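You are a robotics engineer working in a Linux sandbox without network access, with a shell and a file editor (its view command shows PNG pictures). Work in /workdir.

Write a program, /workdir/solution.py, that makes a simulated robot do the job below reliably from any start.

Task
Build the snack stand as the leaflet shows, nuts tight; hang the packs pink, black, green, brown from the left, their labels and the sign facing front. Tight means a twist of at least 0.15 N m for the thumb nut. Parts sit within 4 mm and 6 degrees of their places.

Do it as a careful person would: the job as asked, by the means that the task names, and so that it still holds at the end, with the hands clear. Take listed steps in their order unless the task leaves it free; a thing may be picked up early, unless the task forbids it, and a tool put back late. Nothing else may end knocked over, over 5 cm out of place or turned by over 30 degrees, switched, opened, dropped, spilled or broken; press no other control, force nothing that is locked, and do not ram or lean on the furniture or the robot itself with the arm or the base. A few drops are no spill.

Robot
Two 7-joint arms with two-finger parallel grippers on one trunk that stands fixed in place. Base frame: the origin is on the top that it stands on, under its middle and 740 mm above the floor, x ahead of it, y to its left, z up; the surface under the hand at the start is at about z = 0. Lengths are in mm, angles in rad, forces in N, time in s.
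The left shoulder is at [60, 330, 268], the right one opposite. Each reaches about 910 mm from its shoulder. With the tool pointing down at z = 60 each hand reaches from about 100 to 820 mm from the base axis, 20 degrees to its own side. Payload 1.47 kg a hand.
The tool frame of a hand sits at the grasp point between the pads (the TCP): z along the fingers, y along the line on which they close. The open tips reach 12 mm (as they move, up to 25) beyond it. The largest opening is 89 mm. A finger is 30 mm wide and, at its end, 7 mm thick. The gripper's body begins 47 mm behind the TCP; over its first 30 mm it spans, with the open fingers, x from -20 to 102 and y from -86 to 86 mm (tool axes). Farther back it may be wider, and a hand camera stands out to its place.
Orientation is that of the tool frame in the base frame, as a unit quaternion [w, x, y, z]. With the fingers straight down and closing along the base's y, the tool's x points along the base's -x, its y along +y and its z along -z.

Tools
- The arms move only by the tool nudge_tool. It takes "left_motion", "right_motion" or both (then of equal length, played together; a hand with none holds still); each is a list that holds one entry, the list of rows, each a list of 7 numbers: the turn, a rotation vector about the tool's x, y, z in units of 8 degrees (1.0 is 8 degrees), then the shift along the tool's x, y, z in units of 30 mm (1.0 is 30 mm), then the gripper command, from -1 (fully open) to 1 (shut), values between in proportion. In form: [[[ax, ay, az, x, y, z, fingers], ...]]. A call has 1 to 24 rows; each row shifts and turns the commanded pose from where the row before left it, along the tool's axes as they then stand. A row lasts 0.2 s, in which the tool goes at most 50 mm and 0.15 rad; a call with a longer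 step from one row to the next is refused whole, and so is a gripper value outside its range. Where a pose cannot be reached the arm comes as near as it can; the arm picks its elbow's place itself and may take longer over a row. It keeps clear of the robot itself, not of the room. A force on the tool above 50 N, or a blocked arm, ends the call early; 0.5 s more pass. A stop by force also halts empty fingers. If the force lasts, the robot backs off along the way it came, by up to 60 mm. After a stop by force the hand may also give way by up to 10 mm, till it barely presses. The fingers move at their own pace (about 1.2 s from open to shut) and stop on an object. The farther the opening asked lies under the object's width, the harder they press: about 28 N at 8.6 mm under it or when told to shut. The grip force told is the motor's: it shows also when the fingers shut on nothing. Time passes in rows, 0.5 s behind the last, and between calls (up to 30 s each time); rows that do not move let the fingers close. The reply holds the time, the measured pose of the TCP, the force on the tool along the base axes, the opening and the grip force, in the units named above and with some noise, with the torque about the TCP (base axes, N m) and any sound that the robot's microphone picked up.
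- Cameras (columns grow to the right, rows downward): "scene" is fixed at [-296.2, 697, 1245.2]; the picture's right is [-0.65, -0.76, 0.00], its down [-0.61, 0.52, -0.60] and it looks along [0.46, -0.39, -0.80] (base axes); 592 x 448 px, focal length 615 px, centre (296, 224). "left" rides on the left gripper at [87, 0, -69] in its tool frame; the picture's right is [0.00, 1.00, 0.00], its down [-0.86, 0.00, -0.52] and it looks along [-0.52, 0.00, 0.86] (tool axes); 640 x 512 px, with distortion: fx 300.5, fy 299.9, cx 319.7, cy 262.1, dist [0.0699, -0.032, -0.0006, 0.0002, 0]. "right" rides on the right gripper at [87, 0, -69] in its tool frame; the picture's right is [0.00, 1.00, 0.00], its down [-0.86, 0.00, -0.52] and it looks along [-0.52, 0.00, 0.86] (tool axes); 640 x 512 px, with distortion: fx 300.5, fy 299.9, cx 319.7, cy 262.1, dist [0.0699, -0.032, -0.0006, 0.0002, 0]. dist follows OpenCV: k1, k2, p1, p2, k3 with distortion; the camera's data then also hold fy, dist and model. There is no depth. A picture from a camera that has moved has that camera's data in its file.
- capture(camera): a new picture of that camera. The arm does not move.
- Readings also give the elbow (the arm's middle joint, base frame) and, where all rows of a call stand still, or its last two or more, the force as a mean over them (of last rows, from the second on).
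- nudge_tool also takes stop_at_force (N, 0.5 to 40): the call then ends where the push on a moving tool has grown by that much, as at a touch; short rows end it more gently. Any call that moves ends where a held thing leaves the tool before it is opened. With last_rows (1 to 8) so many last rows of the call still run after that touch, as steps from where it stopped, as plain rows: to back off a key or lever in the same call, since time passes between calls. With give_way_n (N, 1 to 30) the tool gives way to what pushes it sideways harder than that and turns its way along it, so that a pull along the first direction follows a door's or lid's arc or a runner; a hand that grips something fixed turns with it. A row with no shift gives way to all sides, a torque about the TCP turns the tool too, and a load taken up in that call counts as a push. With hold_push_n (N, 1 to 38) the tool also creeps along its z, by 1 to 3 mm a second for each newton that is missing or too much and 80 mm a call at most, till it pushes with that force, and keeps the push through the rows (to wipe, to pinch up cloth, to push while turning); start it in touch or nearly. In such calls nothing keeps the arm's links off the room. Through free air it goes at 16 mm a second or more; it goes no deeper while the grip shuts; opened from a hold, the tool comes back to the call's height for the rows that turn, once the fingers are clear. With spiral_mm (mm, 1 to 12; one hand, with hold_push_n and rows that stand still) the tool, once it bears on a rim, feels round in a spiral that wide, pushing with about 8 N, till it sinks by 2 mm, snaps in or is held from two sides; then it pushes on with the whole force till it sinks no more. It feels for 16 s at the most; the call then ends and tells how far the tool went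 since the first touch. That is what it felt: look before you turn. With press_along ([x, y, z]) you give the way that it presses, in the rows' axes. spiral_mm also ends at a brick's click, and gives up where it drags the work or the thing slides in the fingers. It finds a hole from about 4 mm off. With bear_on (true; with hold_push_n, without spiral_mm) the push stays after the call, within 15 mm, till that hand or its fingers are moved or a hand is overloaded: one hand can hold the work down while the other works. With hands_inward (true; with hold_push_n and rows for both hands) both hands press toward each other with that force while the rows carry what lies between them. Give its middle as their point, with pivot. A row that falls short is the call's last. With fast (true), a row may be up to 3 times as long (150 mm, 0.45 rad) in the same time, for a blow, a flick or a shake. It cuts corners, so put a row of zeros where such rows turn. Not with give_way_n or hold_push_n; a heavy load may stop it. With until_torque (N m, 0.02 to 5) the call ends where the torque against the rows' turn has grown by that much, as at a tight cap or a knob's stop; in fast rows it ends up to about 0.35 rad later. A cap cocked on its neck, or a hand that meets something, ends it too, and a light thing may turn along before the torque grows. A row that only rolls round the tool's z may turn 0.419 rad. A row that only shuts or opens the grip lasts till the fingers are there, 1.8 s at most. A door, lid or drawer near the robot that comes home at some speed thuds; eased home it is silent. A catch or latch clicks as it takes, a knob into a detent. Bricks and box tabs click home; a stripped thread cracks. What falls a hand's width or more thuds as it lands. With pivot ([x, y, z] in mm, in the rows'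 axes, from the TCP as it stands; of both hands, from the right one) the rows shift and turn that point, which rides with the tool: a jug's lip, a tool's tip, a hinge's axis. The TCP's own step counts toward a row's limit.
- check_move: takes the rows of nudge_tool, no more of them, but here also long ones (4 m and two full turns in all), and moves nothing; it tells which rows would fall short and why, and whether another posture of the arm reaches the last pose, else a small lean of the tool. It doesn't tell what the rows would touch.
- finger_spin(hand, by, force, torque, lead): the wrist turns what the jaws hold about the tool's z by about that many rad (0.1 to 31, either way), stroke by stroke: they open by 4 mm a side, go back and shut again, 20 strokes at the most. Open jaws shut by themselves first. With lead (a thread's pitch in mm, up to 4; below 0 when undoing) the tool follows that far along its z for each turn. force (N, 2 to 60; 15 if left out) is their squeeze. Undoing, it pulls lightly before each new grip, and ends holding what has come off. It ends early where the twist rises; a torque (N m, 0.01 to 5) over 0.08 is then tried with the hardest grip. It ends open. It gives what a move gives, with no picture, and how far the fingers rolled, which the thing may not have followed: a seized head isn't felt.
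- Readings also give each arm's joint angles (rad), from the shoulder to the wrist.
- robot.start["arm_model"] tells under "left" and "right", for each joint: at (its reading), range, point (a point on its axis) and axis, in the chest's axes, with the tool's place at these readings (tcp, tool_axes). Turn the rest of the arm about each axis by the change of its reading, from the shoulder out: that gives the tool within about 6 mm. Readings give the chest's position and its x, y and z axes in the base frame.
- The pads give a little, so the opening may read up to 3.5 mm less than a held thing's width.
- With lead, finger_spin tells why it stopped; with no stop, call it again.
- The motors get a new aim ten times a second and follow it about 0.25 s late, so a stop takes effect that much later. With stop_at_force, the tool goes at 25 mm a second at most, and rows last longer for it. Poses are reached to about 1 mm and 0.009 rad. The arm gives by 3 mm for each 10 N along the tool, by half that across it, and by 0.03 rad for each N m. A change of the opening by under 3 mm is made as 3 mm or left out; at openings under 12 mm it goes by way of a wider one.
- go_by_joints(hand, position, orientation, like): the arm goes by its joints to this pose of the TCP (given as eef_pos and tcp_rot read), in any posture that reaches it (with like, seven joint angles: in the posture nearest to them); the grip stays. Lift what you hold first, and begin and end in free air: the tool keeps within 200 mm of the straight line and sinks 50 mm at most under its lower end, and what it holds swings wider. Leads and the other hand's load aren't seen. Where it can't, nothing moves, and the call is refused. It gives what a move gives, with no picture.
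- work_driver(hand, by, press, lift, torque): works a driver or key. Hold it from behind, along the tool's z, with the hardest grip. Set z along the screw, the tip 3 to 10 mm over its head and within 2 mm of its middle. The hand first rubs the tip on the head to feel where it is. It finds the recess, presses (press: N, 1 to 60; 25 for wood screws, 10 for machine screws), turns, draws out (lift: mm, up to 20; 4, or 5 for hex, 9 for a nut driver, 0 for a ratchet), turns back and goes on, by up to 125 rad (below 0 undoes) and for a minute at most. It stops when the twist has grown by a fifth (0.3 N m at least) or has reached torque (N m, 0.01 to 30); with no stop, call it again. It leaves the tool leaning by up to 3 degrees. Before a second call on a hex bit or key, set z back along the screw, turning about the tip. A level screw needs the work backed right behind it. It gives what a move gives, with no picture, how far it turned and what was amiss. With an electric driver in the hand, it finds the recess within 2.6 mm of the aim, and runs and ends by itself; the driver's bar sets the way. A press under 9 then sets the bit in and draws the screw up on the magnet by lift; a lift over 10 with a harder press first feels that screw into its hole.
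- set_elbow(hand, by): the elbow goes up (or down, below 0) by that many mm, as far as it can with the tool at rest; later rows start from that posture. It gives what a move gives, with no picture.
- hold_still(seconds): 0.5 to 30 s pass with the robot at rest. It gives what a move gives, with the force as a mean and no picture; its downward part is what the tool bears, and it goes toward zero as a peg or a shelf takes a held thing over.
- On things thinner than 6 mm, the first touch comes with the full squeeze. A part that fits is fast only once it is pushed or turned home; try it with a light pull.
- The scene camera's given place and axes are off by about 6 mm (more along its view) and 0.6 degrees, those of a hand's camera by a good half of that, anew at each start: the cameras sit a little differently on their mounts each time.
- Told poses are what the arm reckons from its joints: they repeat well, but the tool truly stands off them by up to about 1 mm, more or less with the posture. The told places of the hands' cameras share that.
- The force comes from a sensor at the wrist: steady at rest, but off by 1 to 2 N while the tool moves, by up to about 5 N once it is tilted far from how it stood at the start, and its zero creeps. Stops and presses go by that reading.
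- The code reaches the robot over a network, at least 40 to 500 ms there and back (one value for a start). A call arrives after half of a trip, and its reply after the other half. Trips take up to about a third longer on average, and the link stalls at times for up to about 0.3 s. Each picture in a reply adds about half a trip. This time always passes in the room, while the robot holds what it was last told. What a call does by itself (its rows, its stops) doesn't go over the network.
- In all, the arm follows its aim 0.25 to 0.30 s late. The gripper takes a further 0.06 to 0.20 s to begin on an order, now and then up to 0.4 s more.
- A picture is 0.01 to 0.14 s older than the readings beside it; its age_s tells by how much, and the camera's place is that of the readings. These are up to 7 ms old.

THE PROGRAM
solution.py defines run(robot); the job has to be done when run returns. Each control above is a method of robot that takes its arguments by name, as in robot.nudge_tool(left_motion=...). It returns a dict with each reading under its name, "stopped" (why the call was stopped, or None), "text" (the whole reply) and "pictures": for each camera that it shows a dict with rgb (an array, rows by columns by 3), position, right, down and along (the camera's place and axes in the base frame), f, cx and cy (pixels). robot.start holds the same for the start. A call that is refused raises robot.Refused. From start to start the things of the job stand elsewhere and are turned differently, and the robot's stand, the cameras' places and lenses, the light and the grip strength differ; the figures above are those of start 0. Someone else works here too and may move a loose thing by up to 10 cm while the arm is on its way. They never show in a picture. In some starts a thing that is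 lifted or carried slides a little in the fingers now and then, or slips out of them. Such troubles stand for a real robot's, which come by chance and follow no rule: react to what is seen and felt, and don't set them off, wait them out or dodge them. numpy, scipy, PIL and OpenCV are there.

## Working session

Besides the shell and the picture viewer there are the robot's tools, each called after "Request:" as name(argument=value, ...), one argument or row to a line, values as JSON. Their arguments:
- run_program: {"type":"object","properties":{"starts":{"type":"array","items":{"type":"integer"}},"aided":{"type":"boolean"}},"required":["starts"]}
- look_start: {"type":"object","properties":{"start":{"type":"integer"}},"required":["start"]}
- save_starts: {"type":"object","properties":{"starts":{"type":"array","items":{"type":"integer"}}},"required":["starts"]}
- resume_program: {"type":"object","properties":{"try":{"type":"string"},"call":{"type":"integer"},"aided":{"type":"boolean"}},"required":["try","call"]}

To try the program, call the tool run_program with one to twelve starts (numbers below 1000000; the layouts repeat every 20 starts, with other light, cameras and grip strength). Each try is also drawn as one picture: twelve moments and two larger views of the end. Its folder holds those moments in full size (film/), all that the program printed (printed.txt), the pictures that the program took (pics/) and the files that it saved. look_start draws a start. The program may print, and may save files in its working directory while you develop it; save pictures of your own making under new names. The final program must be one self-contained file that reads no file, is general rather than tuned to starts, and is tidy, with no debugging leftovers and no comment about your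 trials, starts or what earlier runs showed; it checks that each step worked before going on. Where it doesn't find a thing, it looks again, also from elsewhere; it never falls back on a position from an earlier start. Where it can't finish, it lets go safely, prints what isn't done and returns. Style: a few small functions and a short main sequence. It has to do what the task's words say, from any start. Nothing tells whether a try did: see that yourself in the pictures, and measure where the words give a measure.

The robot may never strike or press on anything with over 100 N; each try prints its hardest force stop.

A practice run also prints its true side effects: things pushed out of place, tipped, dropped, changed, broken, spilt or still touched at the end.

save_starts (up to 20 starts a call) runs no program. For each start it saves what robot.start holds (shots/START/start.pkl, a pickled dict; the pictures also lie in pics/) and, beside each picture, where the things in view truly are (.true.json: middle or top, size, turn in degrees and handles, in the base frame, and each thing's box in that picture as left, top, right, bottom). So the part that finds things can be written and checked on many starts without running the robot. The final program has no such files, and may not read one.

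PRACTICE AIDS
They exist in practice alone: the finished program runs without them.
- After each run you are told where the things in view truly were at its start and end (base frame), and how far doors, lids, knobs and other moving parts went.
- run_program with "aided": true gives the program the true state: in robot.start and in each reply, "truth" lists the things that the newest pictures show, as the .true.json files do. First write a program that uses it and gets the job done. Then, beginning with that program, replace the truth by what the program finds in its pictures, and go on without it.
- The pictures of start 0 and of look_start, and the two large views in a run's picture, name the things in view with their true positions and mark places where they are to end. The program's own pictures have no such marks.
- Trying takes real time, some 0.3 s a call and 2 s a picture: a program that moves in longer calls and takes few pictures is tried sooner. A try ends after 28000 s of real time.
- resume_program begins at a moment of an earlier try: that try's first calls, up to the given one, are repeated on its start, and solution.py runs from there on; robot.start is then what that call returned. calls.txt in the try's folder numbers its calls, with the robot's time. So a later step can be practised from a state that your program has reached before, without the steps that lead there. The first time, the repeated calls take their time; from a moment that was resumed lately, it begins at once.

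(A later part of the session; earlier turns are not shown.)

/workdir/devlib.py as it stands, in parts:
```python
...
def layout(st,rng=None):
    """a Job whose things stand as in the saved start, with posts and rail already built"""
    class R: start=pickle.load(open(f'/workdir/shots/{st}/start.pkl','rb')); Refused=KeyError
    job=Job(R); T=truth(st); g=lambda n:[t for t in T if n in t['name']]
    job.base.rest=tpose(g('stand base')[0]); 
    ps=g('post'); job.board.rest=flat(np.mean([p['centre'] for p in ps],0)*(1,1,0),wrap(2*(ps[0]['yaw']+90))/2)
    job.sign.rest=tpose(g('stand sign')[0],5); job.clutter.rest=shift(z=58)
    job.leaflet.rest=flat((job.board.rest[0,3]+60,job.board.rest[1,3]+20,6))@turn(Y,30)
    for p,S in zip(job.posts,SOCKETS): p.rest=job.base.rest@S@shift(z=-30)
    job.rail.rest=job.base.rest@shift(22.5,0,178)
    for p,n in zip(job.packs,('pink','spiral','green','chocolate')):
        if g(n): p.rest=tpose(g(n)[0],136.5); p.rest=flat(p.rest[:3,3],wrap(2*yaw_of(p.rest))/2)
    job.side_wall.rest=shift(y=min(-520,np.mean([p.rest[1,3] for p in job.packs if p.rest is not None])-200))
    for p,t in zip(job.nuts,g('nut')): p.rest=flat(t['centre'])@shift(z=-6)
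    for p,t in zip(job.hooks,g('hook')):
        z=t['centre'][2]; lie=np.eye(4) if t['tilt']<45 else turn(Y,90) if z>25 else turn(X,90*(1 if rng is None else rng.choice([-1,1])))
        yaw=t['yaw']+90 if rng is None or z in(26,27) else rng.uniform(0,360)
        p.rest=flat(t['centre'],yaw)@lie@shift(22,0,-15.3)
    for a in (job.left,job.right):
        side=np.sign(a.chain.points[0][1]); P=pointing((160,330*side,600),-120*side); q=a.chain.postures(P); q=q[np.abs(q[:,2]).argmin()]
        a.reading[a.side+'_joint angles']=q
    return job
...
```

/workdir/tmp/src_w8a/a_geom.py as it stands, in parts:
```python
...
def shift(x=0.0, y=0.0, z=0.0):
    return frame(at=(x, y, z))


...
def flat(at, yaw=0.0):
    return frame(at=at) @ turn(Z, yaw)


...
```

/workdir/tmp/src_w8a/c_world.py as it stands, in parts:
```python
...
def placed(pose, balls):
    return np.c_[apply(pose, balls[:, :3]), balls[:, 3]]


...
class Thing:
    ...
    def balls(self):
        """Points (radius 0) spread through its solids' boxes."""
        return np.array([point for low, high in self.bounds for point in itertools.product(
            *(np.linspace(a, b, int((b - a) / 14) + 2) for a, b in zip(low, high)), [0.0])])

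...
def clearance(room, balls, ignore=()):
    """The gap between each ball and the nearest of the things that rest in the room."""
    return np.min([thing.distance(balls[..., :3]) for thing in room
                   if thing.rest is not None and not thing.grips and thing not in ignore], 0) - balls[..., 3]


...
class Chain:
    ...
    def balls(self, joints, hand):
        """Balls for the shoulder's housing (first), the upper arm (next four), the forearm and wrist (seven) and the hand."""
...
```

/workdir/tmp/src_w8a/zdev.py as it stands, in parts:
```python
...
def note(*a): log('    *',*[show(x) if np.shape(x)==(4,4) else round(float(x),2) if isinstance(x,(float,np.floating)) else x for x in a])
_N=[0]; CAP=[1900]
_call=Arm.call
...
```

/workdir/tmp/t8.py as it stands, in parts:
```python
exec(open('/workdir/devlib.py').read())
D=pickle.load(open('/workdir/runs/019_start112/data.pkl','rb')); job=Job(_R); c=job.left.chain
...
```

```bash
cd /workdir && python3 - <<'EOF'
s=open('devlib.py').read()
old="""        yaw=t['yaw']+90 if rng is None or z in(26,27) else rng.uniform(0,360)
        p.rest=flat(t['centre'],yaw)@lie@shift(22,0,-15.3)
"""
new="""        for _ in range(20):
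            yaw=t['yaw']+90 if rng is None or z in(26,27) else rng.uniform(0,360)
            p.rest=flat(t['centre'],yaw)@lie@shift(22,0,-15.3)
            if clearance([job.board]+job.hooks,placed(p.rest,p.balls())+(0,0,3,0),[p]).min()>-1: break
"""
assert old in s
open('devlib.py','w').write(s.replace(old,new))
EOF
(OMP_NUM_THREADS=1 ./py dry.py 7,8,9,10,11,12,13,14 0 9 1 > tmp/d0.txt 2>&1 &  OMP_NUM_THREADS=1 ./py dry.py 11,12,13,14 10 14 13 5 2 > tmp/d1.txt 2>&1; wait; cat tmp/d0.txt tmp/d1.txt | cut -c1-300)
```

```text
0 7:L0 3part slack0.06 8:L6 2part 9:L9 2part slack0.08 10:s0s0L0 2part 11:L-0 2rail slack0.05 12:L-10 2rail slack0.05 13:L-0 2rail 14:L-0 2rail 39s
9 7:L15 1rail slack0.05 8:L0 2part slack0.04 9:L0 2part 10:s7L40 2part 11:L-0 2rail 12:L-10 2rail slack0.04 13:L-0 2rail 14:L-0 2rail 15s
1 7:L0 2part slack0.06 8:L0 2part slack0.04 9:s0s0L0 1part slack0.08 10:L0 3rail 11:L-0 2rail 12:L-0 2rail slack0.06 13:L-0 2rail 14:L-0 2rail slack0.08 25s
10 11:L-0 2rail slack0.08 12:L20 2rail slack0.05 13:L-0 2rail 14:L-0 2rail slack0.08 4s
14 11:L-0 2rail 12:L-0 2rail slack0.08 13:L-0 2rail 14:L-0 2rail 5s
13 11:L-0 2rail 12:L-10 2rail slack0.04 13:L-0 2rail 14:L-0 2rail 5s
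5 11:L-0 2rail 12:L-5 2rail slack0.04 13:L-0 2rail 14:L-0 2rail 5s
2 11:L-0 2rail 12:L-0 2rail 13:L-0 2rail 14:L-0 2rail 8s
```

```bash
cd /workdir && sed -i 's/CAP=\[1900\]/CAP=[2100]/' src/zdev.py && cat solution.py
```

```text
import glob
for f in sorted(glob.glob('/workdir/src/[a-y]_*.py'))+['/workdir/src/zdev.py','/workdir/exp.py']: exec(compile(open(f).read(),f,'exec'))
_run=run
def run(robot):
    try: _run(robot)
    except Exception as e:
        log(traceback.format_exc()); builtins.print('CRASH',repr(e)[:200])
```

Request:
run_program(
  starts=[160,161,162,166,167,168,169,170,171,173,174,177],
  aided=true,
)

```text
start 160: the program ran to its end; ended at 1191 s after 531 calls; force stops 0; side effects: none; picture: runs/033_start160/film.png
truly, at the start (base frame, mm): stand base middle [226.0, -6.0, 18.0], turned -98.0 degrees; post middle [417.0, 370.0, 101.0], turned -93.0 degrees; post middle [414.0, 306.0, 101.0], turned -93.0 degrees; notched rail middle [393.0, -31.0, 29.0], turned -95.0 degrees; stand sign middle [450.0, -36.0, 50.0], turned -95.0 degrees; hook middle [255.0, 378.0, 27.0], turned -93.0 degrees; pink wafer hang pack middle [325.0, -324.0, 77.0], turned -85.0 degrees; hook middle [340.0, 254.0, 30.0], turned -175.0 degrees; spiral biscuit hang pack middle [201.0, -335.0, 77.0], turned -85.0 degrees; hook middle [324.0, 371.0, 20.0], turned -159.0 degrees; green wafer hang pack middle [387.0, -319.0, 77.0], turned -85.0 degrees; hook middle [379.0, 285.0, 20.0], turned 2.0 degrees; chocolate wafer hang pack middle [264.0, -329.0, 77.0], turned -85.0 degrees; thumb nut middle [157.0, 397.0, 6.0], turned 179.0 degrees; thumb nut middle [230.0, 251.0, 6.0], turned -19.0 degrees; rail rest middle [414.0, -33.0,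 13.0], turned -95.0 degrees
truly, at the end (base frame, mm): stand base middle [226.0, -6.0, 18.0], turned -98.0 degrees; post middle [275.0, 178.0, 103.0], turned -164.0 degrees; post middle [219.0, -197.0, 103.0], turned 165.0 degrees; notched rail middle [253.0, -11.0, 193.0], turned -99.0 degrees; stand sign middle [266.0, -13.0, 231.0], turned -99.0 degrees; hook middle [231.0, 36.0, 195.0], turned -99.0 degrees; pink wafer hang pack middle [242.0, 121.0, 123.0], turned -98.0 degrees; hook middle [205.0, -134.0, 195.0], turned -99.0 degrees; spiral biscuit hang pack middle [229.0, 36.0, 123.0], turned -99.0 degrees; hook middle [218.0, -49.0, 195.0], turned -99.0 degrees; green wafer hang pack middle [216.0, -48.0, 123.0], turned -98.0 degrees; hook middle [244.0, 121.0, 195.0], turned -99.0 degrees; chocolate wafer hang pack middle [203.0, -134.0, 123.0], turned -99.0 degrees; thumb nut middle [219.0, -197.0, 192.0], turned 108.0 degrees; thumb nut middle [275.0, 178.0, 192.0], turned -59.0 degrees

start 161: the program ran to its end; ended at 1710 s after 661 calls; force stops 0; side effects: none; picture: runs/033_start161/film.png
truly, at the start (base frame, mm): stand base middle [234.0, -68.0, 18.0], turned -88.0 degrees; post middle [418.0, 322.0, 101.0], turned -86.0 degrees; post middle [422.0, 258.0, 101.0], turned -86.0 degrees; notched rail middle [356.0, -54.0, 29.0], turned 92.0 degrees; stand sign middle [431.0, -30.0, 50.0], turned -86.0 degrees; hook middle [256.0, 312.0, 27.0], turned -86.0 degrees; pink wafer hang pack middle [306.0, -396.0, 77.0], turned -100.0 degrees; hook middle [260.0, 248.0, 27.0], turned -86.0 degrees; spiral biscuit hang pack middle [184.0, -375.0, 77.0], turned -100.0 degrees; hook middle [366.0, 369.0, 30.0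], turned 12.0 degrees; green wafer hang pack middle [367.0, -406.0, 77.0], turned -100.0 degrees; hook middle [394.0, 174.0, 16.0], turned 9.0 degrees; chocolate wafer hang pack middle [245.0, -386.0, 77.0], turned -100.0 degrees; thumb nut middle [191.0, 308.0, 10.0], turned -86.0 degrees; thumb nut middle [195.0, 244.0, 10.0], turned -86.0 degrees; rail rest middle [395.0, -32.0, 13.0], turned -86.0 degrees
truly, at the end (base frame, mm): stand base middle [236.0, -68.0, 18.0], turned -89.0 degrees; post middle [383.0, 123.0, 24.0], turned 169.0 degrees; post middle [396.0, -256.0, 22.0], turned 99.0 degrees; notched rail middle [480.0, -64.0, 21.0], turned -88.0 degrees; stand sign middle [231.0, -79.0, 24.0], turned -89.0 degrees; hook middle [555.0, 68.0, 30.0], turned -125.0 degrees; pink wafer hang pack middle [449.0, 46.0, 29.0], turned -88.0 degrees; hook middle [488.0, -29.0, 49.0], turned -75.0 degrees; spiral biscuit hang pack middle [422.0, -29.0, 29.0], turned -93.0 degrees; hook middle [677.0, -55.0, 9.0], turned -99.0 degrees; green wafer hang pack middle [454.0, -105.0, 29.0], turned -91.0 degrees; hook middle [536.0, -197.0, 33.0], turned -89.0 degrees; chocolate wafer hang pack middle [460.0, -195.0, 34.0], turned -93.0 degrees; thumb nut middle [473.0, 126.0, 27.0], turned 91.0 degrees; thumb nut middle [485.0, -253.0, 26.0], turned -86.0 degrees
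rail: it slipped from the left hand
sign: the sign doesn't sit as it should
sign: the rail is not where it was
sign: the rail is not where it was
CRASH RuntimeError('dev: 3 failures')

start 162: the program ran to its end; ended at 1487 s after 693 calls; force stops 0; side effects: none; picture: runs/033_start162/film.png
truly, at the start (base frame, mm): stand base middle [281.0, -133.0, 18.0], turned -88.0 degrees; post middle [463.0, 207.0, 101.0], turned -90.0 degrees; post middle [463.0, 143.0, 101.0], turned -90.0 degrees; notched rail middle [414.0, -183.0, 29.0], turned -95.0 degrees; stand sign middle [472.0, -188.0, 50.0], turned -95.0 degrees; hook middle [415.0, 250.0, 16.0], turned -86.0 degrees; pink wafer hang pack middle [350.0, -496.0, 77.0], turned -88.0 degrees; hook middle [300.0, 143.0, 26.0], turned -90.0 degrees; spiral biscuit hang pack middle [226.0, -500.0, 77.0], turned -88.0 degrees; hook middle [375.0, 142.0, 26.0], turned -89.0 degrees; green wafer hang pack middle [412.0, -494.0, 77.0], turned -88.0 degrees; hook middle [502.0, 127.0, 16.0], turned 158.0 degrees; chocolate wafer hang pack middle [288.0, -498.0, 77.0], turned -88.0 degrees; thumb nut middle [294.0, 180.0, 10.0], turned -90.0 degrees; thumb nut middle [235.0, 143.0, 10.0], turned -90.0 degrees; pouch tray middle [319.0, -497.0, 9.0], turned -88.0 degrees
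truly, at the end (base frame, mm): stand base middle [281.0, -133.0, 18.0], turned -88.0 degrees; post middle [296.0, 57.0, 103.0], turned -175.0 degrees; post middle [309.0, -323.0, 103.0], turned 171.0 degrees; notched rail middle [309.0, -132.0, 193.0], turned -88.0 degrees; stand sign middle [322.0, -132.0, 231.0], turned -88.0 degrees; hook middle [282.0, -175.0, 195.0], turned -88.0 degrees; pink wafer hang pack middle [272.0, -4.0, 123.0], turned -88.0 degrees; hook middle [276.0, -4.0, 195.0], turned -88.0 degrees; spiral biscuit hang pack middle [276.0, -89.0, 123.0], turned -88.0 degrees; hook middle [279.0, -90.0, 195.0], turned -88.0 degrees; green wafer hang pack middle [279.0, -175.0, 123.0], turned -88.0 degrees; hook middle [285.0, -262.0, 195.0], turned -88.0 degrees; chocolate wafer hang pack middle [284.0, -262.0, 123.0], turned -88.0 degrees; thumb nut middle [309.0, -323.0, 192.0], turned -73.0 degrees; thumb nut middle [295.0, 57.0, 192.0], turned 34.0 degrees
pink pack: it slipped from the right hand
sign: the sign doesn't sit as it should
sign: the sign doesn't sit as it should
sign: the sign doesn't sit as it should
CRASH RuntimeError('dev: 3 failures')

start 166: the program ran to its end; ended at 1618 s after 652 calls; force stops 0; side effects: none; picture: runs/033_start166/film.png
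truly, at the start (base frame, mm): stand base middle [226.0, -29.0, 18.0], turned -83.0 degrees; post middle [431.0, 335.0, 101.0], turned -100.0 degrees; post middle [420.0, 272.0, 101.0], turned -100.0 degrees; notched rail middle [362.0, -28.0, 29.0], turned -90.0 degrees; stand sign middle [420.0, -28.0, 50.0], turned -90.0 degrees; hook middle [271.0, 365.0, 27.0], turned -100.0 degrees; pink wafer hang pack middle [328.0, -351.0, 77.0], turned -98.0 degrees; hook middle [259.0, 302.0, 27.0], turned -100.0 degrees; spiral biscuit hang pack middle [205.0, -333.0, 77.0], turned -98.0 degrees; hook middle [345.0, 351.0, 26.0], turned -100.0 degrees; green wafer hang pack middle [389.0, -360.0, 77.0], turned -98.0 degrees; hook middle [333.0, 288.0, 26.0], turned -100.0 degrees; chocolate wafer hang pack middle [267.0, -342.0, 77.0], turned -98.0 degrees; thumb nut middle [251.0, 261.0, 8.0], turned 31.0 degrees; thumb nut middle [194.0, 301.0, 10.0], turned -149.0 degrees; rail rest middle [384.0, -28.0, 13.0], turned -90.0 degrees
truly, at the end (base frame, mm): stand base middle [227.0, -29.0, 18.0], turned -83.0 degrees; post middle [333.0, 175.0, 42.0], turned 89.0 degrees; post middle [378.0, -201.0, 35.0], turned -62.0 degrees; notched rail middle [445.0, -3.0, 24.0], turned -83.0 degrees; stand sign middle [220.0, -40.0, 24.0], turned -83.0 degrees; hook middle [548.0, -114.0, 30.0], turned 44.0 degrees; pink wafer hang pack middle [395.0, 113.0, 34.0], turned -75.0 degrees; hook middle [473.0, 36.0, 30.0], turned -122.0 degrees; spiral biscuit hang pack middle [410.0, 37.0, 36.0], turned -84.0 degrees; hook middle [464.0, -44.0, 50.0], turned -80.0 degrees; green wafer hang pack middle [391.0, -48.0, 30.0], turned -83.0 degrees; hook middle [465.0, 127.0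, 30.0], turned -81.0 degrees; chocolate wafer hang pack middle [427.0, -117.0, 36.0], turned -93.0 degrees; thumb nut middle [467.0, -190.0, 26.0], turned 89.0 degrees; thumb nut middle [421.0, 186.0, 34.0], turned -85.0 degrees
post: it slipped from the left hand
black pack: the right hand can't reach the black pack
sign: the sign doesn't sit as it should
sign: the rail is not where it was
sign: the rail is not where it was
CRASH RuntimeError('dev: 3 failures')

start 167: the program ran to its end; ended at 1187 s after 521 calls; force stops 0; side effects: none; picture: runs/033_start167/film.png
truly, at the start (base frame, mm): stand base middle [242.0, -12.0, 18.0], turned -94.0 degrees; post middle [413.0, 357.0, 101.0], turned -90.0 degrees; post middle [413.0, 293.0, 101.0], turned -90.0 degrees; notched rail middle [374.0, -22.0, 29.0], turned -89.0 degrees; stand sign middle [432.0, -21.0, 50.0], turned -89.0 degrees; hook middle [250.0, 357.0, 27.0], turned -90.0 degrees; pink wafer hang pack middle [334.0, -351.0, 77.0], turned -95.0 degrees; hook middle [312.0, 263.0, 20.0], turned -65.0 degrees; spiral biscuit hang pack middle [210.0, -341.0, 77.0], turned -95.0 degrees; hook middle [325.0, 357.0, 26.0], turned -90.0 degrees; green wafer hang pack middle [395.0, -356.0, 77.0], turned -95.0 degrees; hook middle [432.0, 245.0, 16.0], turned -58.0 degrees; chocolate wafer hang pack middle [272.0, -346.0, 77.0], turned -95.0 degrees; thumb nut middle [182.0, 389.0, 10.0], turned -13.0 degrees; rail rest middle [396.0, -22.0, 13.0], turned -89.0 degrees; pouch tray middle [303.0, -349.0, 9.0], turned -95.0 degrees
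truly, at the end (base frame, mm): stand base middle [243.0, -12.0, 18.0], turned -94.0 degrees; post middle [276.0, 176.0, 103.0], turned 179.0 degrees; post middle [252.0, -203.0, 103.0], turned -175.0 degrees; notched rail middle [271.0, -14.0, 193.0], turned -94.0 degrees; stand sign middle [287.0, -16.0, 231.0], turned -94.0 degrees; hook middle [245.0, 30.0, 195.0], turned -94.0 degrees; pink wafer hang pack middle [249.0, 116.0, 123.0], turned -94.0 degrees; hook middle [239.0, -56.0, 195.0], turned -94.0 degrees; spiral biscuit hang pack middle [243.0, 31.0, 123.0], turned -94.0 degrees; hook middle [250.0, 116.0, 195.0], turned -94.0 degrees; green wafer hang pack middle [238.0, -55.0, 123.0], turned -93.0 degrees; hook middle [234.0, -141.0, 195.0], turned -94.0 degrees; chocolate wafer hang pack middle [234.0, -140.0, 123.0], turned -94.0 degrees; thumb nut middle [252.0, -203.0, 192.0], turned 41.0 degrees; thumb nut middle [276.0, 176.0, 192.0], turned -111.0 degrees
green pack: it slipped from the right hand

start 168: the program ran to its end; ended at 1133 s after 501 calls; force stops 0; side effects: none; picture: runs/033_start168/film.png
truly, at the start (base frame, mm): stand base middle [243.0, -131.0, 18.0], turned -92.0 degrees; post middle [409.0, 238.0, 101.0], turned -86.0 degrees; post middle [414.0, 174.0, 101.0], turned -86.0 degrees; notched rail middle [365.0, -114.0, 29.0], turned -90.0 degrees; stand sign middle [423.0, -114.0, 50.0], turned -90.0 degrees; hook middle [296.0, 249.0, 20.0], turned 154.0 degrees; pink wafer hang pack middle [329.0, -435.0, 77.0], turned -87.0 degrees; hook middle [251.0, 162.0, 27.0], turned -86.0 degrees; spiral biscuit hang pack middle [205.0, -441.0, 77.0], turned -87.0 degrees; hook middle [363.0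, 275.0, 20.0], turned -174.0 degrees; green wafer hang pack middle [391.0, -431.0, 77.0], turned -87.0 degrees; hook middle [326.0, 168.0, 26.0], turned -86.0 degrees; chocolate wafer hang pack middle [267.0, -438.0, 77.0], turned -87.0 degrees; thumb nut middle [178.0, 236.0, 10.0], turned -109.0 degrees; thumb nut middle [187.0, 157.0, 10.0], turned -86.0 degrees; rail rest middle [387.0, -114.0, 13.0], turned -90.0 degrees
truly, at the end (base frame, mm): stand base middle [243.0, -132.0, 18.0], turned -92.0 degrees; post middle [271.0, 57.0, 103.0], turned -180.0 degrees; post middle [258.0, -322.0, 103.0], turned 148.0 degrees; notched rail middle [271.0, -133.0, 193.0], turned -92.0 degrees; stand sign middle [283.0, -134.0, 231.0], turned -92.0 degrees; hook middle [244.0, -89.0, 195.0], turned -92.0 degrees; pink wafer hang pack middle [244.0, -3.0, 123.0], turned -92.0 degrees; hook middle [247.0, -3.0, 195.0], turned -92.0 degrees; spiral biscuit hang pack middle [241.0, -89.0, 123.0], turned -91.0 degrees; hook middle [240.0, -174.0, 195.0], turned -92.0 degrees; green wafer hang pack middle [238.0, -174.0, 123.0], turned -92.0 degrees; hook middle [237.0, -261.0, 195.0], turned -92.0 degrees; chocolate wafer hang pack middle [237.0, -261.0, 123.0], turned -92.0 degrees; thumb nut middle [258.0, -322.0, 192.0], turned -98.0 degrees; thumb nut middle [271.0, 57.0, 192.0], turned -95.0 degrees

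start 169: the program ran to its end; ended at 1709 s after 681 calls; force stops 0; side effects: none; picture: runs/033_start169/film.png
truly, at the start (base frame, mm): stand base middle [244.0, -26.0, 18.0], turned -91.0 degrees; post middle [442.0, 338.0, 101.0], turned -96.0 degrees; post middle [435.0, 274.0, 101.0], turned -96.0 degrees; notched rail middle [372.0, -6.0, 29.0], turned -88.0 degrees; stand sign middle [429.0, -5.0, 50.0], turned -88.0 degrees; hook middle [281.0, 358.0, 20.0], turned 28.0 degrees; pink wafer hang pack middle [330.0, -363.0, 77.0], turned -99.0 degrees; hook middle [273.0, 291.0, 27.0], turned -96.0 degrees; spiral biscuit hang pack middle [207.0, -344.0, 77.0], turned -99.0 degrees; hook middle [402.0, 316.0, 13.0], turned -109.0 degrees; green wafer hang pack middle [391.0, -373.0, 77.0], turned -99.0 degrees; hook middle [348.0, 283.0, 26.0], turned -98.0 degrees; chocolate wafer hang pack middle [269.0, -354.0, 77.0], turned -99.0 degrees; thumb nut middle [190.0, 392.0, 8.0], turned 120.0 degrees; thumb nut middle [226.0, 253.0, 8.0], turned 44.0 degrees; rail rest middle [393.0, -6.0, 13.0], turned -88.0 degrees
truly, at the end (base frame, mm): stand base middle [245.0, -23.0, 18.0], turned -92.0 degrees; post middle [273.0, 166.0, 103.0], turned -176.0 degrees; post middle [262.0, -214.0, 103.0], turned 163.0 degrees; notched rail middle [261.0, -23.0, 193.0], turned 88.0 degrees; stand sign middle [429.0, -5.0, 50.0], turned -88.0 degrees; hook middle [440.0, 307.0, 60.0], turned 25.0 degrees; pink wafer hang pack middle [330.0, -363.0, 77.0], turned -99.0 degrees; hook middle [246.0, 20.0, 195.0], turned -92.0 degrees; spiral biscuit hang pack middle [207.0, -344.0, 77.0], turned -99.0 degrees; hook middle [244.0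, -65.0, 195.0], turned -92.0 degrees; green wafer hang pack middle [391.0, -373.0, 77.0], turned -99.0 degrees; hook middle [249.0, 106.0, 195.0], turned -92.0 degrees; chocolate wafer hang pack middle [269.0, -354.0, 77.0], turned -99.0 degrees; thumb nut middle [262.0, -214.0, 192.0], turned 58.0 degrees; thumb nut middle [273.0, 166.0, 192.0], turned 4.0 degrees
hook: stopped (left hand): the held thing left the tool; the commanded pose is now the measured one
hook: it slipped from the left hand
hook: there is no room to grasp a hook
hook: there is no room to grasp a hook
hook: there is no room to grasp a hook
hook: there is no room to grasp a hook
hook: the hook doesn't go in
CRASH RuntimeError('dev: 3 failures')

start 170: the program ran to its end; ended at 658 s after 256 calls; force stops 0; side effects: none; picture: runs/033_start170/film.png
truly, at the start (base frame, mm): stand base middle [223.0, 11.0, 18.0], turned -94.0 degrees; post middle [413.0, 355.0, 101.0], turned -89.0 degrees; post middle [414.0, 291.0, 101.0], turned -89.0 degrees; notched rail middle [366.0, 0.0, 29.0], turned -90.0 degrees; stand sign middle [423.0, 0.0, 50.0], turned -90.0 degrees; hook middle [250.0, 351.0, 27.0], turned -89.0 degrees; pink wafer hang pack middle [307.0, -367.0, 77.0], turned -101.0 degrees; hook middle [251.0, 287.0, 27.0], turned -89.0 degrees; spiral biscuit hang pack middle [186.0, -343.0, 77.0], turned -101.0 degrees; hook middle [325.0, 353.0, 26.0], turned -89.0 degrees; green wafer hang pack middle [368.0, -379.0, 77.0], turned -101.0 degrees; hook middle [326.0, 289.0, 26.0], turned -89.0 degrees; chocolate wafer hang pack middle [247.0, -355.0, 77.0], turned -101.0 degrees; thumb nut middle [170.0, 328.0, 10.0], turned -162.0 degrees; thumb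 nut middle [187.0, 285.0, 10.0], turned -89.0 degrees; leaflet middle [558.0, 292.0, 133.0], turned -90.0 degrees
truly, at the end (base frame, mm): stand base middle [223.0, 11.0, 18.0], turned -94.0 degrees; post middle [258.0, 199.0, 103.0], turned -90.0 degrees; post middle [231.0, -181.0, 103.0], turned -83.0 degrees; notched rail middle [251.0, 9.0, 193.0], turned -94.0 degrees; stand sign middle [423.0, 0.0, 50.0], turned -90.0 degrees; hook middle [250.0, 351.0, 27.0], turned -89.0 degrees; pink wafer hang pack middle [307.0, -367.0, 77.0], turned -101.0 degrees; hook middle [251.0, 287.0, 27.0], turned -89.0 degrees; spiral biscuit hang pack middle [186.0, -343.0, 77.0], turned -101.0 degrees; hook middle [325.0, 353.0, 27.0], turned -89.0 degrees; green wafer hang pack middle [368.0, -379.0, 77.0], turned -101.0 degrees; hook middle [326.0, 289.0, 27.0], turned -89.0 degrees; chocolate wafer hang pack middle [247.0, -355.0, 77.0], turned -101.0 degrees; thumb nut middle [170.0, 328.0, 10.0], turned -162.0 degrees; thumb nut middle [187.0, 285.0, 10.0], turned -89.0 degrees
thumb nut: the left hand can't reach the thumb nut
thumb nut: the left hand can't reach the thumb nut
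thumb nut: the left hand can't reach the thumb nut
CRASH RuntimeError('dev: 3 failures')

start 171: the program ran to its end; ended at 1610 s after 672 calls; force stops 0; side effects: none; picture: runs/033_start171/film.png
truly, at the start (base frame, mm): stand base middle [221.0, -70.0, 18.0], turned -91.0 degrees; post middle [411.0, 298.0, 101.0], turned -86.0 degrees; post middle [415.0, 235.0, 101.0], turned -86.0 degrees; notched rail middle [354.0, -80.0, 29.0], turned -89.0 degrees; stand sign middle [412.0, -80.0, 50.0], turned -89.0 degrees; hook middle [251.0, 263.0, 20.0], turned 167.0 degrees; pink wafer hang pack middle [333.0, -395.0, 77.0], turned -98.0 degrees; hook middle [284.0, 186.0, 16.0], turned -101.0 degrees; spiral biscuit hang pack middle [210.0, -377.0, 77.0], turned -98.0 degrees; hook middle [323.0, 293.0, 26.0], turned -86.0 degrees; green wafer hang pack middle [395.0, -403.0, 77.0], turned -98.0 degrees; hook middle [397.0, 363.0, 30.0], turned 2.0 degrees; chocolate wafer hang pack middle [272.0, -386.0, 77.0], turned -98.0 degrees; thumb nut middle [184.0, 283.0, 10.0], turned -86.0 degrees; thumb nut middle [188.0, 219.0, 10.0], turned -86.0 degrees; pouch tray middle [303.0, -390.0, 9.0], turned -98.0 degrees
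truly, at the end (base frame, mm): stand base middle [221.0, -70.0, 18.0], turned -91.0 degrees; post middle [246.0, 119.0, 103.0], turned 179.0 degrees; post middle [240.0, -260.0, 103.0], turned -177.0 degrees; notched rail middle [249.0, -70.0, 193.0], turned -91.0 degrees; stand sign middle [261.0, -70.0, 231.0], turned -91.0 degrees; hook middle [223.0, 59.0, 195.0], turned -91.0 degrees; pink wafer hang pack middle [221.0, 59.0, 123.0], turned -91.0 degrees; hook middle [221.0, -27.0, 195.0], turned -91.0 degrees; spiral biscuit hang pack middle [218.0, -27.0, 123.0], turned -89.0 degrees; hook middle [219.0, -113.0, 195.0], turned -91.0 degrees; green wafer hang pack middle [217.0, -113.0, 123.0], turned -91.0 degrees; hook middle [217.0, -199.0, 195.0], turned -91.0 degrees; chocolate wafer hang pack middle [216.0, -199.0, 123.0], turned -91.0 degrees; thumb nut middle [246.0, 119.0, 192.0], turned -15.0 degrees; thumb nut middle [240.0, -260.0, 192.0], turned -115.0 degrees
hook: it slipped from the left hand
sign: the sign doesn't sit as it should
sign: the sign doesn't sit as it should
sign: the sign doesn't sit as it should
CRASH RuntimeError('dev: 3 failures')

start 173: the program ran to its end; ended at 1175 s after 426 calls; force stops 0; side effects: none; picture: runs/033_start173/film.png
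truly, at the start (base frame, mm): stand base middle [239.0, 5.0, 18.0], turned -93.0 degrees; post middle [412.0, 357.0, 101.0], turned -90.0 degrees; post middle [412.0, 293.0, 101.0], turned -90.0 degrees; notched rail middle [388.0, -13.0, 29.0], turned -90.0 degrees; stand sign middle [445.0, -13.0, 50.0], turned -90.0 degrees; hook middle [250.0, 357.0, 27.0], turned -90.0 degrees; pink wafer hang pack middle [337.0, -339.0, 77.0], turned -91.0 degrees; hook middle [346.0, 240.0, 9.0], turned -17.0 degrees; spiral biscuit hang pack middle [213.0, -336.0, 77.0], turned -91.0 degrees; hook middle [346.0, 390.0, 20.0], turned -120.0 degrees; green wafer hang pack middle [399.0, -340.0, 77.0], turned -91.0 degrees; hook middle [325.0, 293.0, 26.0], turned -90.0 degrees; chocolate wafer hang pack middle [276.0, -338.0, 77.0], turned -91.0 degrees; thumb nut middle [159.0, 365.0, 9.0], turned -31.0 degrees; thumb nut middle [188.0, 273.0, 10.0], turned 56.0 degrees; pouch tray middle [306.0, -338.0, 9.0], turned -91.0 degrees
truly, at the end (base frame, mm): stand base middle [240.0, 5.0, 18.0], turned -93.0 degrees; post middle [273.0, 193.0, 103.0], turned 178.0 degrees; post middle [251.0, -186.0, 103.0], turned 176.0 degrees; notched rail middle [269.0, 2.0, 193.0], turned -93.0 degrees; stand sign middle [445.0, -13.0, 50.0], turned -90.0 degrees; hook middle [249.0, 357.0, 27.0], turned -90.0 degrees; pink wafer hang pack middle [337.0, -339.0, 77.0], turned -91.0 degrees; hook middle [389.0, 322.0, 39.0], turned 17.0 degrees; spiral biscuit hang pack middle [213.0, -336.0, 77.0], turned -91.0 degrees; hook middle [345.0, 390.0, 20.0], turned -120.0 degrees; green wafer hang pack middle [399.0, -340.0, 77.0], turned -91.0 degrees; hook middle [248.0, 132.0, 196.0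], turned -93.0 degrees; chocolate wafer hang pack middle [276.0, -338.0, 77.0], turned -91.0 degrees; thumb nut middle [273.0, 193.0, 192.0], turned -31.0 degrees; thumb nut middle [251.0, -186.0, 192.0], turned -5.0 degrees
hook: the hook doesn't go in
hook: the hook doesn't go in
hook: the hook doesn't go in
CRASH RuntimeError('dev: 3 failures')

start 174: the program ran to its end; ended at 1299 s after 516 calls; force stops 0; side effects: none; picture: runs/033_start174/film.png
truly, at the start (base frame, mm): stand base middle [249.0, -86.0, 18.0], turned 93.0 degrees; post middle [413.0, 307.0, 101.0], turned -90.0 degrees; post middle [413.0, 243.0, 101.0], turned -90.0 degrees; notched rail middle [374.0, -31.0, 29.0], turned -92.0 degrees; stand sign middle [431.0, -33.0, 50.0], turned -92.0 degrees; hook middle [241.0, 336.0, 20.0], turned 128.0 degrees; pink wafer hang pack middle [308.0, -419.0, 77.0], turned -104.0 degrees; hook middle [269.0, 201.0, 16.0], turned -91.0 degrees; spiral biscuit hang pack middle [188.0, -388.0, 77.0], turned -104.0 degrees; hook middle [312.0, 367.0, 9.0], turned -165.0 degrees; green wafer hang pack middle [368.0, -435.0, 77.0], turned -104.0 degrees; hook middle [325.0, 243.0, 26.0], turned -90.0 degrees; chocolate wafer hang pack middle [249.0, -404.0, 77.0], turned -104.0 degrees; thumb nut middle [185.0, 307.0, 10.0], turned -90.0 degrees; pouch tray middle [278.0, -411.0, 9.0], turned -104.0 degrees; rail rest middle [396.0, -32.0, 13.0], turned -92.0 degrees
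truly, at the end (base frame, mm): stand base middle [249.0, -87.0, 18.0], turned 93.0 degrees; post middle [238.0, -277.0, 103.0], turned -176.0 degrees; post middle [216.0, 101.0, 103.0], turned -157.0 degrees; notched rail middle [221.0, -88.0, 193.0], turned 93.0 degrees; stand sign middle [431.0, -33.0, 50.0], turned -92.0 degrees; hook middle [256.0, -216.0, 196.0], turned 93.0 degrees; pink wafer hang pack middle [308.0, -422.0, 77.0], turned -104.0 degrees; hook middle [242.0, 43.0, 196.0], turned 94.0 degrees; spiral biscuit hang pack middle [188.0, -388.0, 77.0], turned -104.0 degrees; hook middle [251.0, -130.0, 196.0], turned 92.0 degrees; green wafer hang pack middle [368.0, -435.0, 77.0], turned -104.0 degrees; hook middle [247.0, -44.0, 196.0], turned 93.0 degrees; chocolate wafer hang pack middle [249.0, -404.0, 77.0], turned -104.0 degrees; thumb nut middle [216.0, 101.0, 192.0], turned 64.0 degrees; thumb nut middle [238.0, -277.0, 192.0], turned -64.0 degrees
hook: the hook doesn't go in
pink pack: the hook is not where it was
pink pack: the hook is not where it was
pink pack: the hook is not where it was
CRASH RuntimeError('dev: 3 failures')

start 177: the program ran to its end; ended at 1165 s after 513 calls; force stops 0; side effects: none; picture: runs/033_start177/film.png
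truly, at the start (base frame, mm): stand base middle [274.0, -76.0, 18.0], turned -94.0 degrees; post middle [465.0, 300.0, 101.0], turned -91.0 degrees; post middle [464.0, 236.0, 101.0], turned -91.0 degrees; notched rail middle [401.0, -92.0, 29.0], turned 86.0 degrees; stand sign middle [488.0, -58.0, 50.0], turned -91.0 degrees; hook middle [407.0, 215.0, 23.0], turned 178.0 degrees; pink wafer hang pack middle [364.0, -394.0, 77.0], turned -97.0 degrees; hook middle [301.0, 239.0, 27.0], turned -91.0 degrees; spiral biscuit hang pack middle [241.0, -380.0, 77.0], turned -97.0 degrees; hook middle [377.0, 302.0, 26.0], turned -91.0 degrees; green wafer hang pack middle [425.0, -402.0, 77.0], turned -97.0 degrees; hook middle [484.0, 341.0, 16.0], turned 86.0 degrees; chocolate wafer hang pack middle [303.0, -387.0, 77.0], turned -97.0 degrees; thumb nut middle [209.0, 293.0, 8.0], turned 19.0 degrees; thumb nut middle [237.0, 240.0, 10.0], turned -91.0 degrees; rail rest middle [452.0, -57.0, 13.0], turned -91.0 degrees
truly, at the end (base frame, mm): stand base middle [274.0, -76.0, 18.0], turned -93.0 degrees; post middle [307.0, 112.0, 103.0], turned -168.0 degrees; post middle [284.0, -266.0, 103.0], turned -177.0 degrees; notched rail middle [301.0, -78.0, 193.0], turned -94.0 degrees; stand sign middle [315.0, -80.0, 231.0], turned -94.0 degrees; hook middle [264.0, -205.0, 195.0], turned -94.0 degrees; pink wafer hang pack middle [278.0, 52.0, 123.0], turned -93.0 degrees; hook middle [281.0, 52.0, 195.0], turned -94.0 degrees; spiral biscuit hang pack middle [272.0, -33.0, 123.0], turned -93.0 degrees; hook middle [270.0, -120.0, 195.0], turned -94.0 degrees; green wafer hang pack middle [267.0, -119.0, 123.0], turned -93.0 degrees; hook middle [275.0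, -33.0, 195.0], turned -94.0 degrees; chocolate wafer hang pack middle [264.0, -204.0, 123.0], turned -94.0 degrees; thumb nut middle [283.0, -266.0, 192.0], turned 0.0 degrees; thumb nut middle [307.0, 112.0, 192.0], turned -157.0 degrees
```

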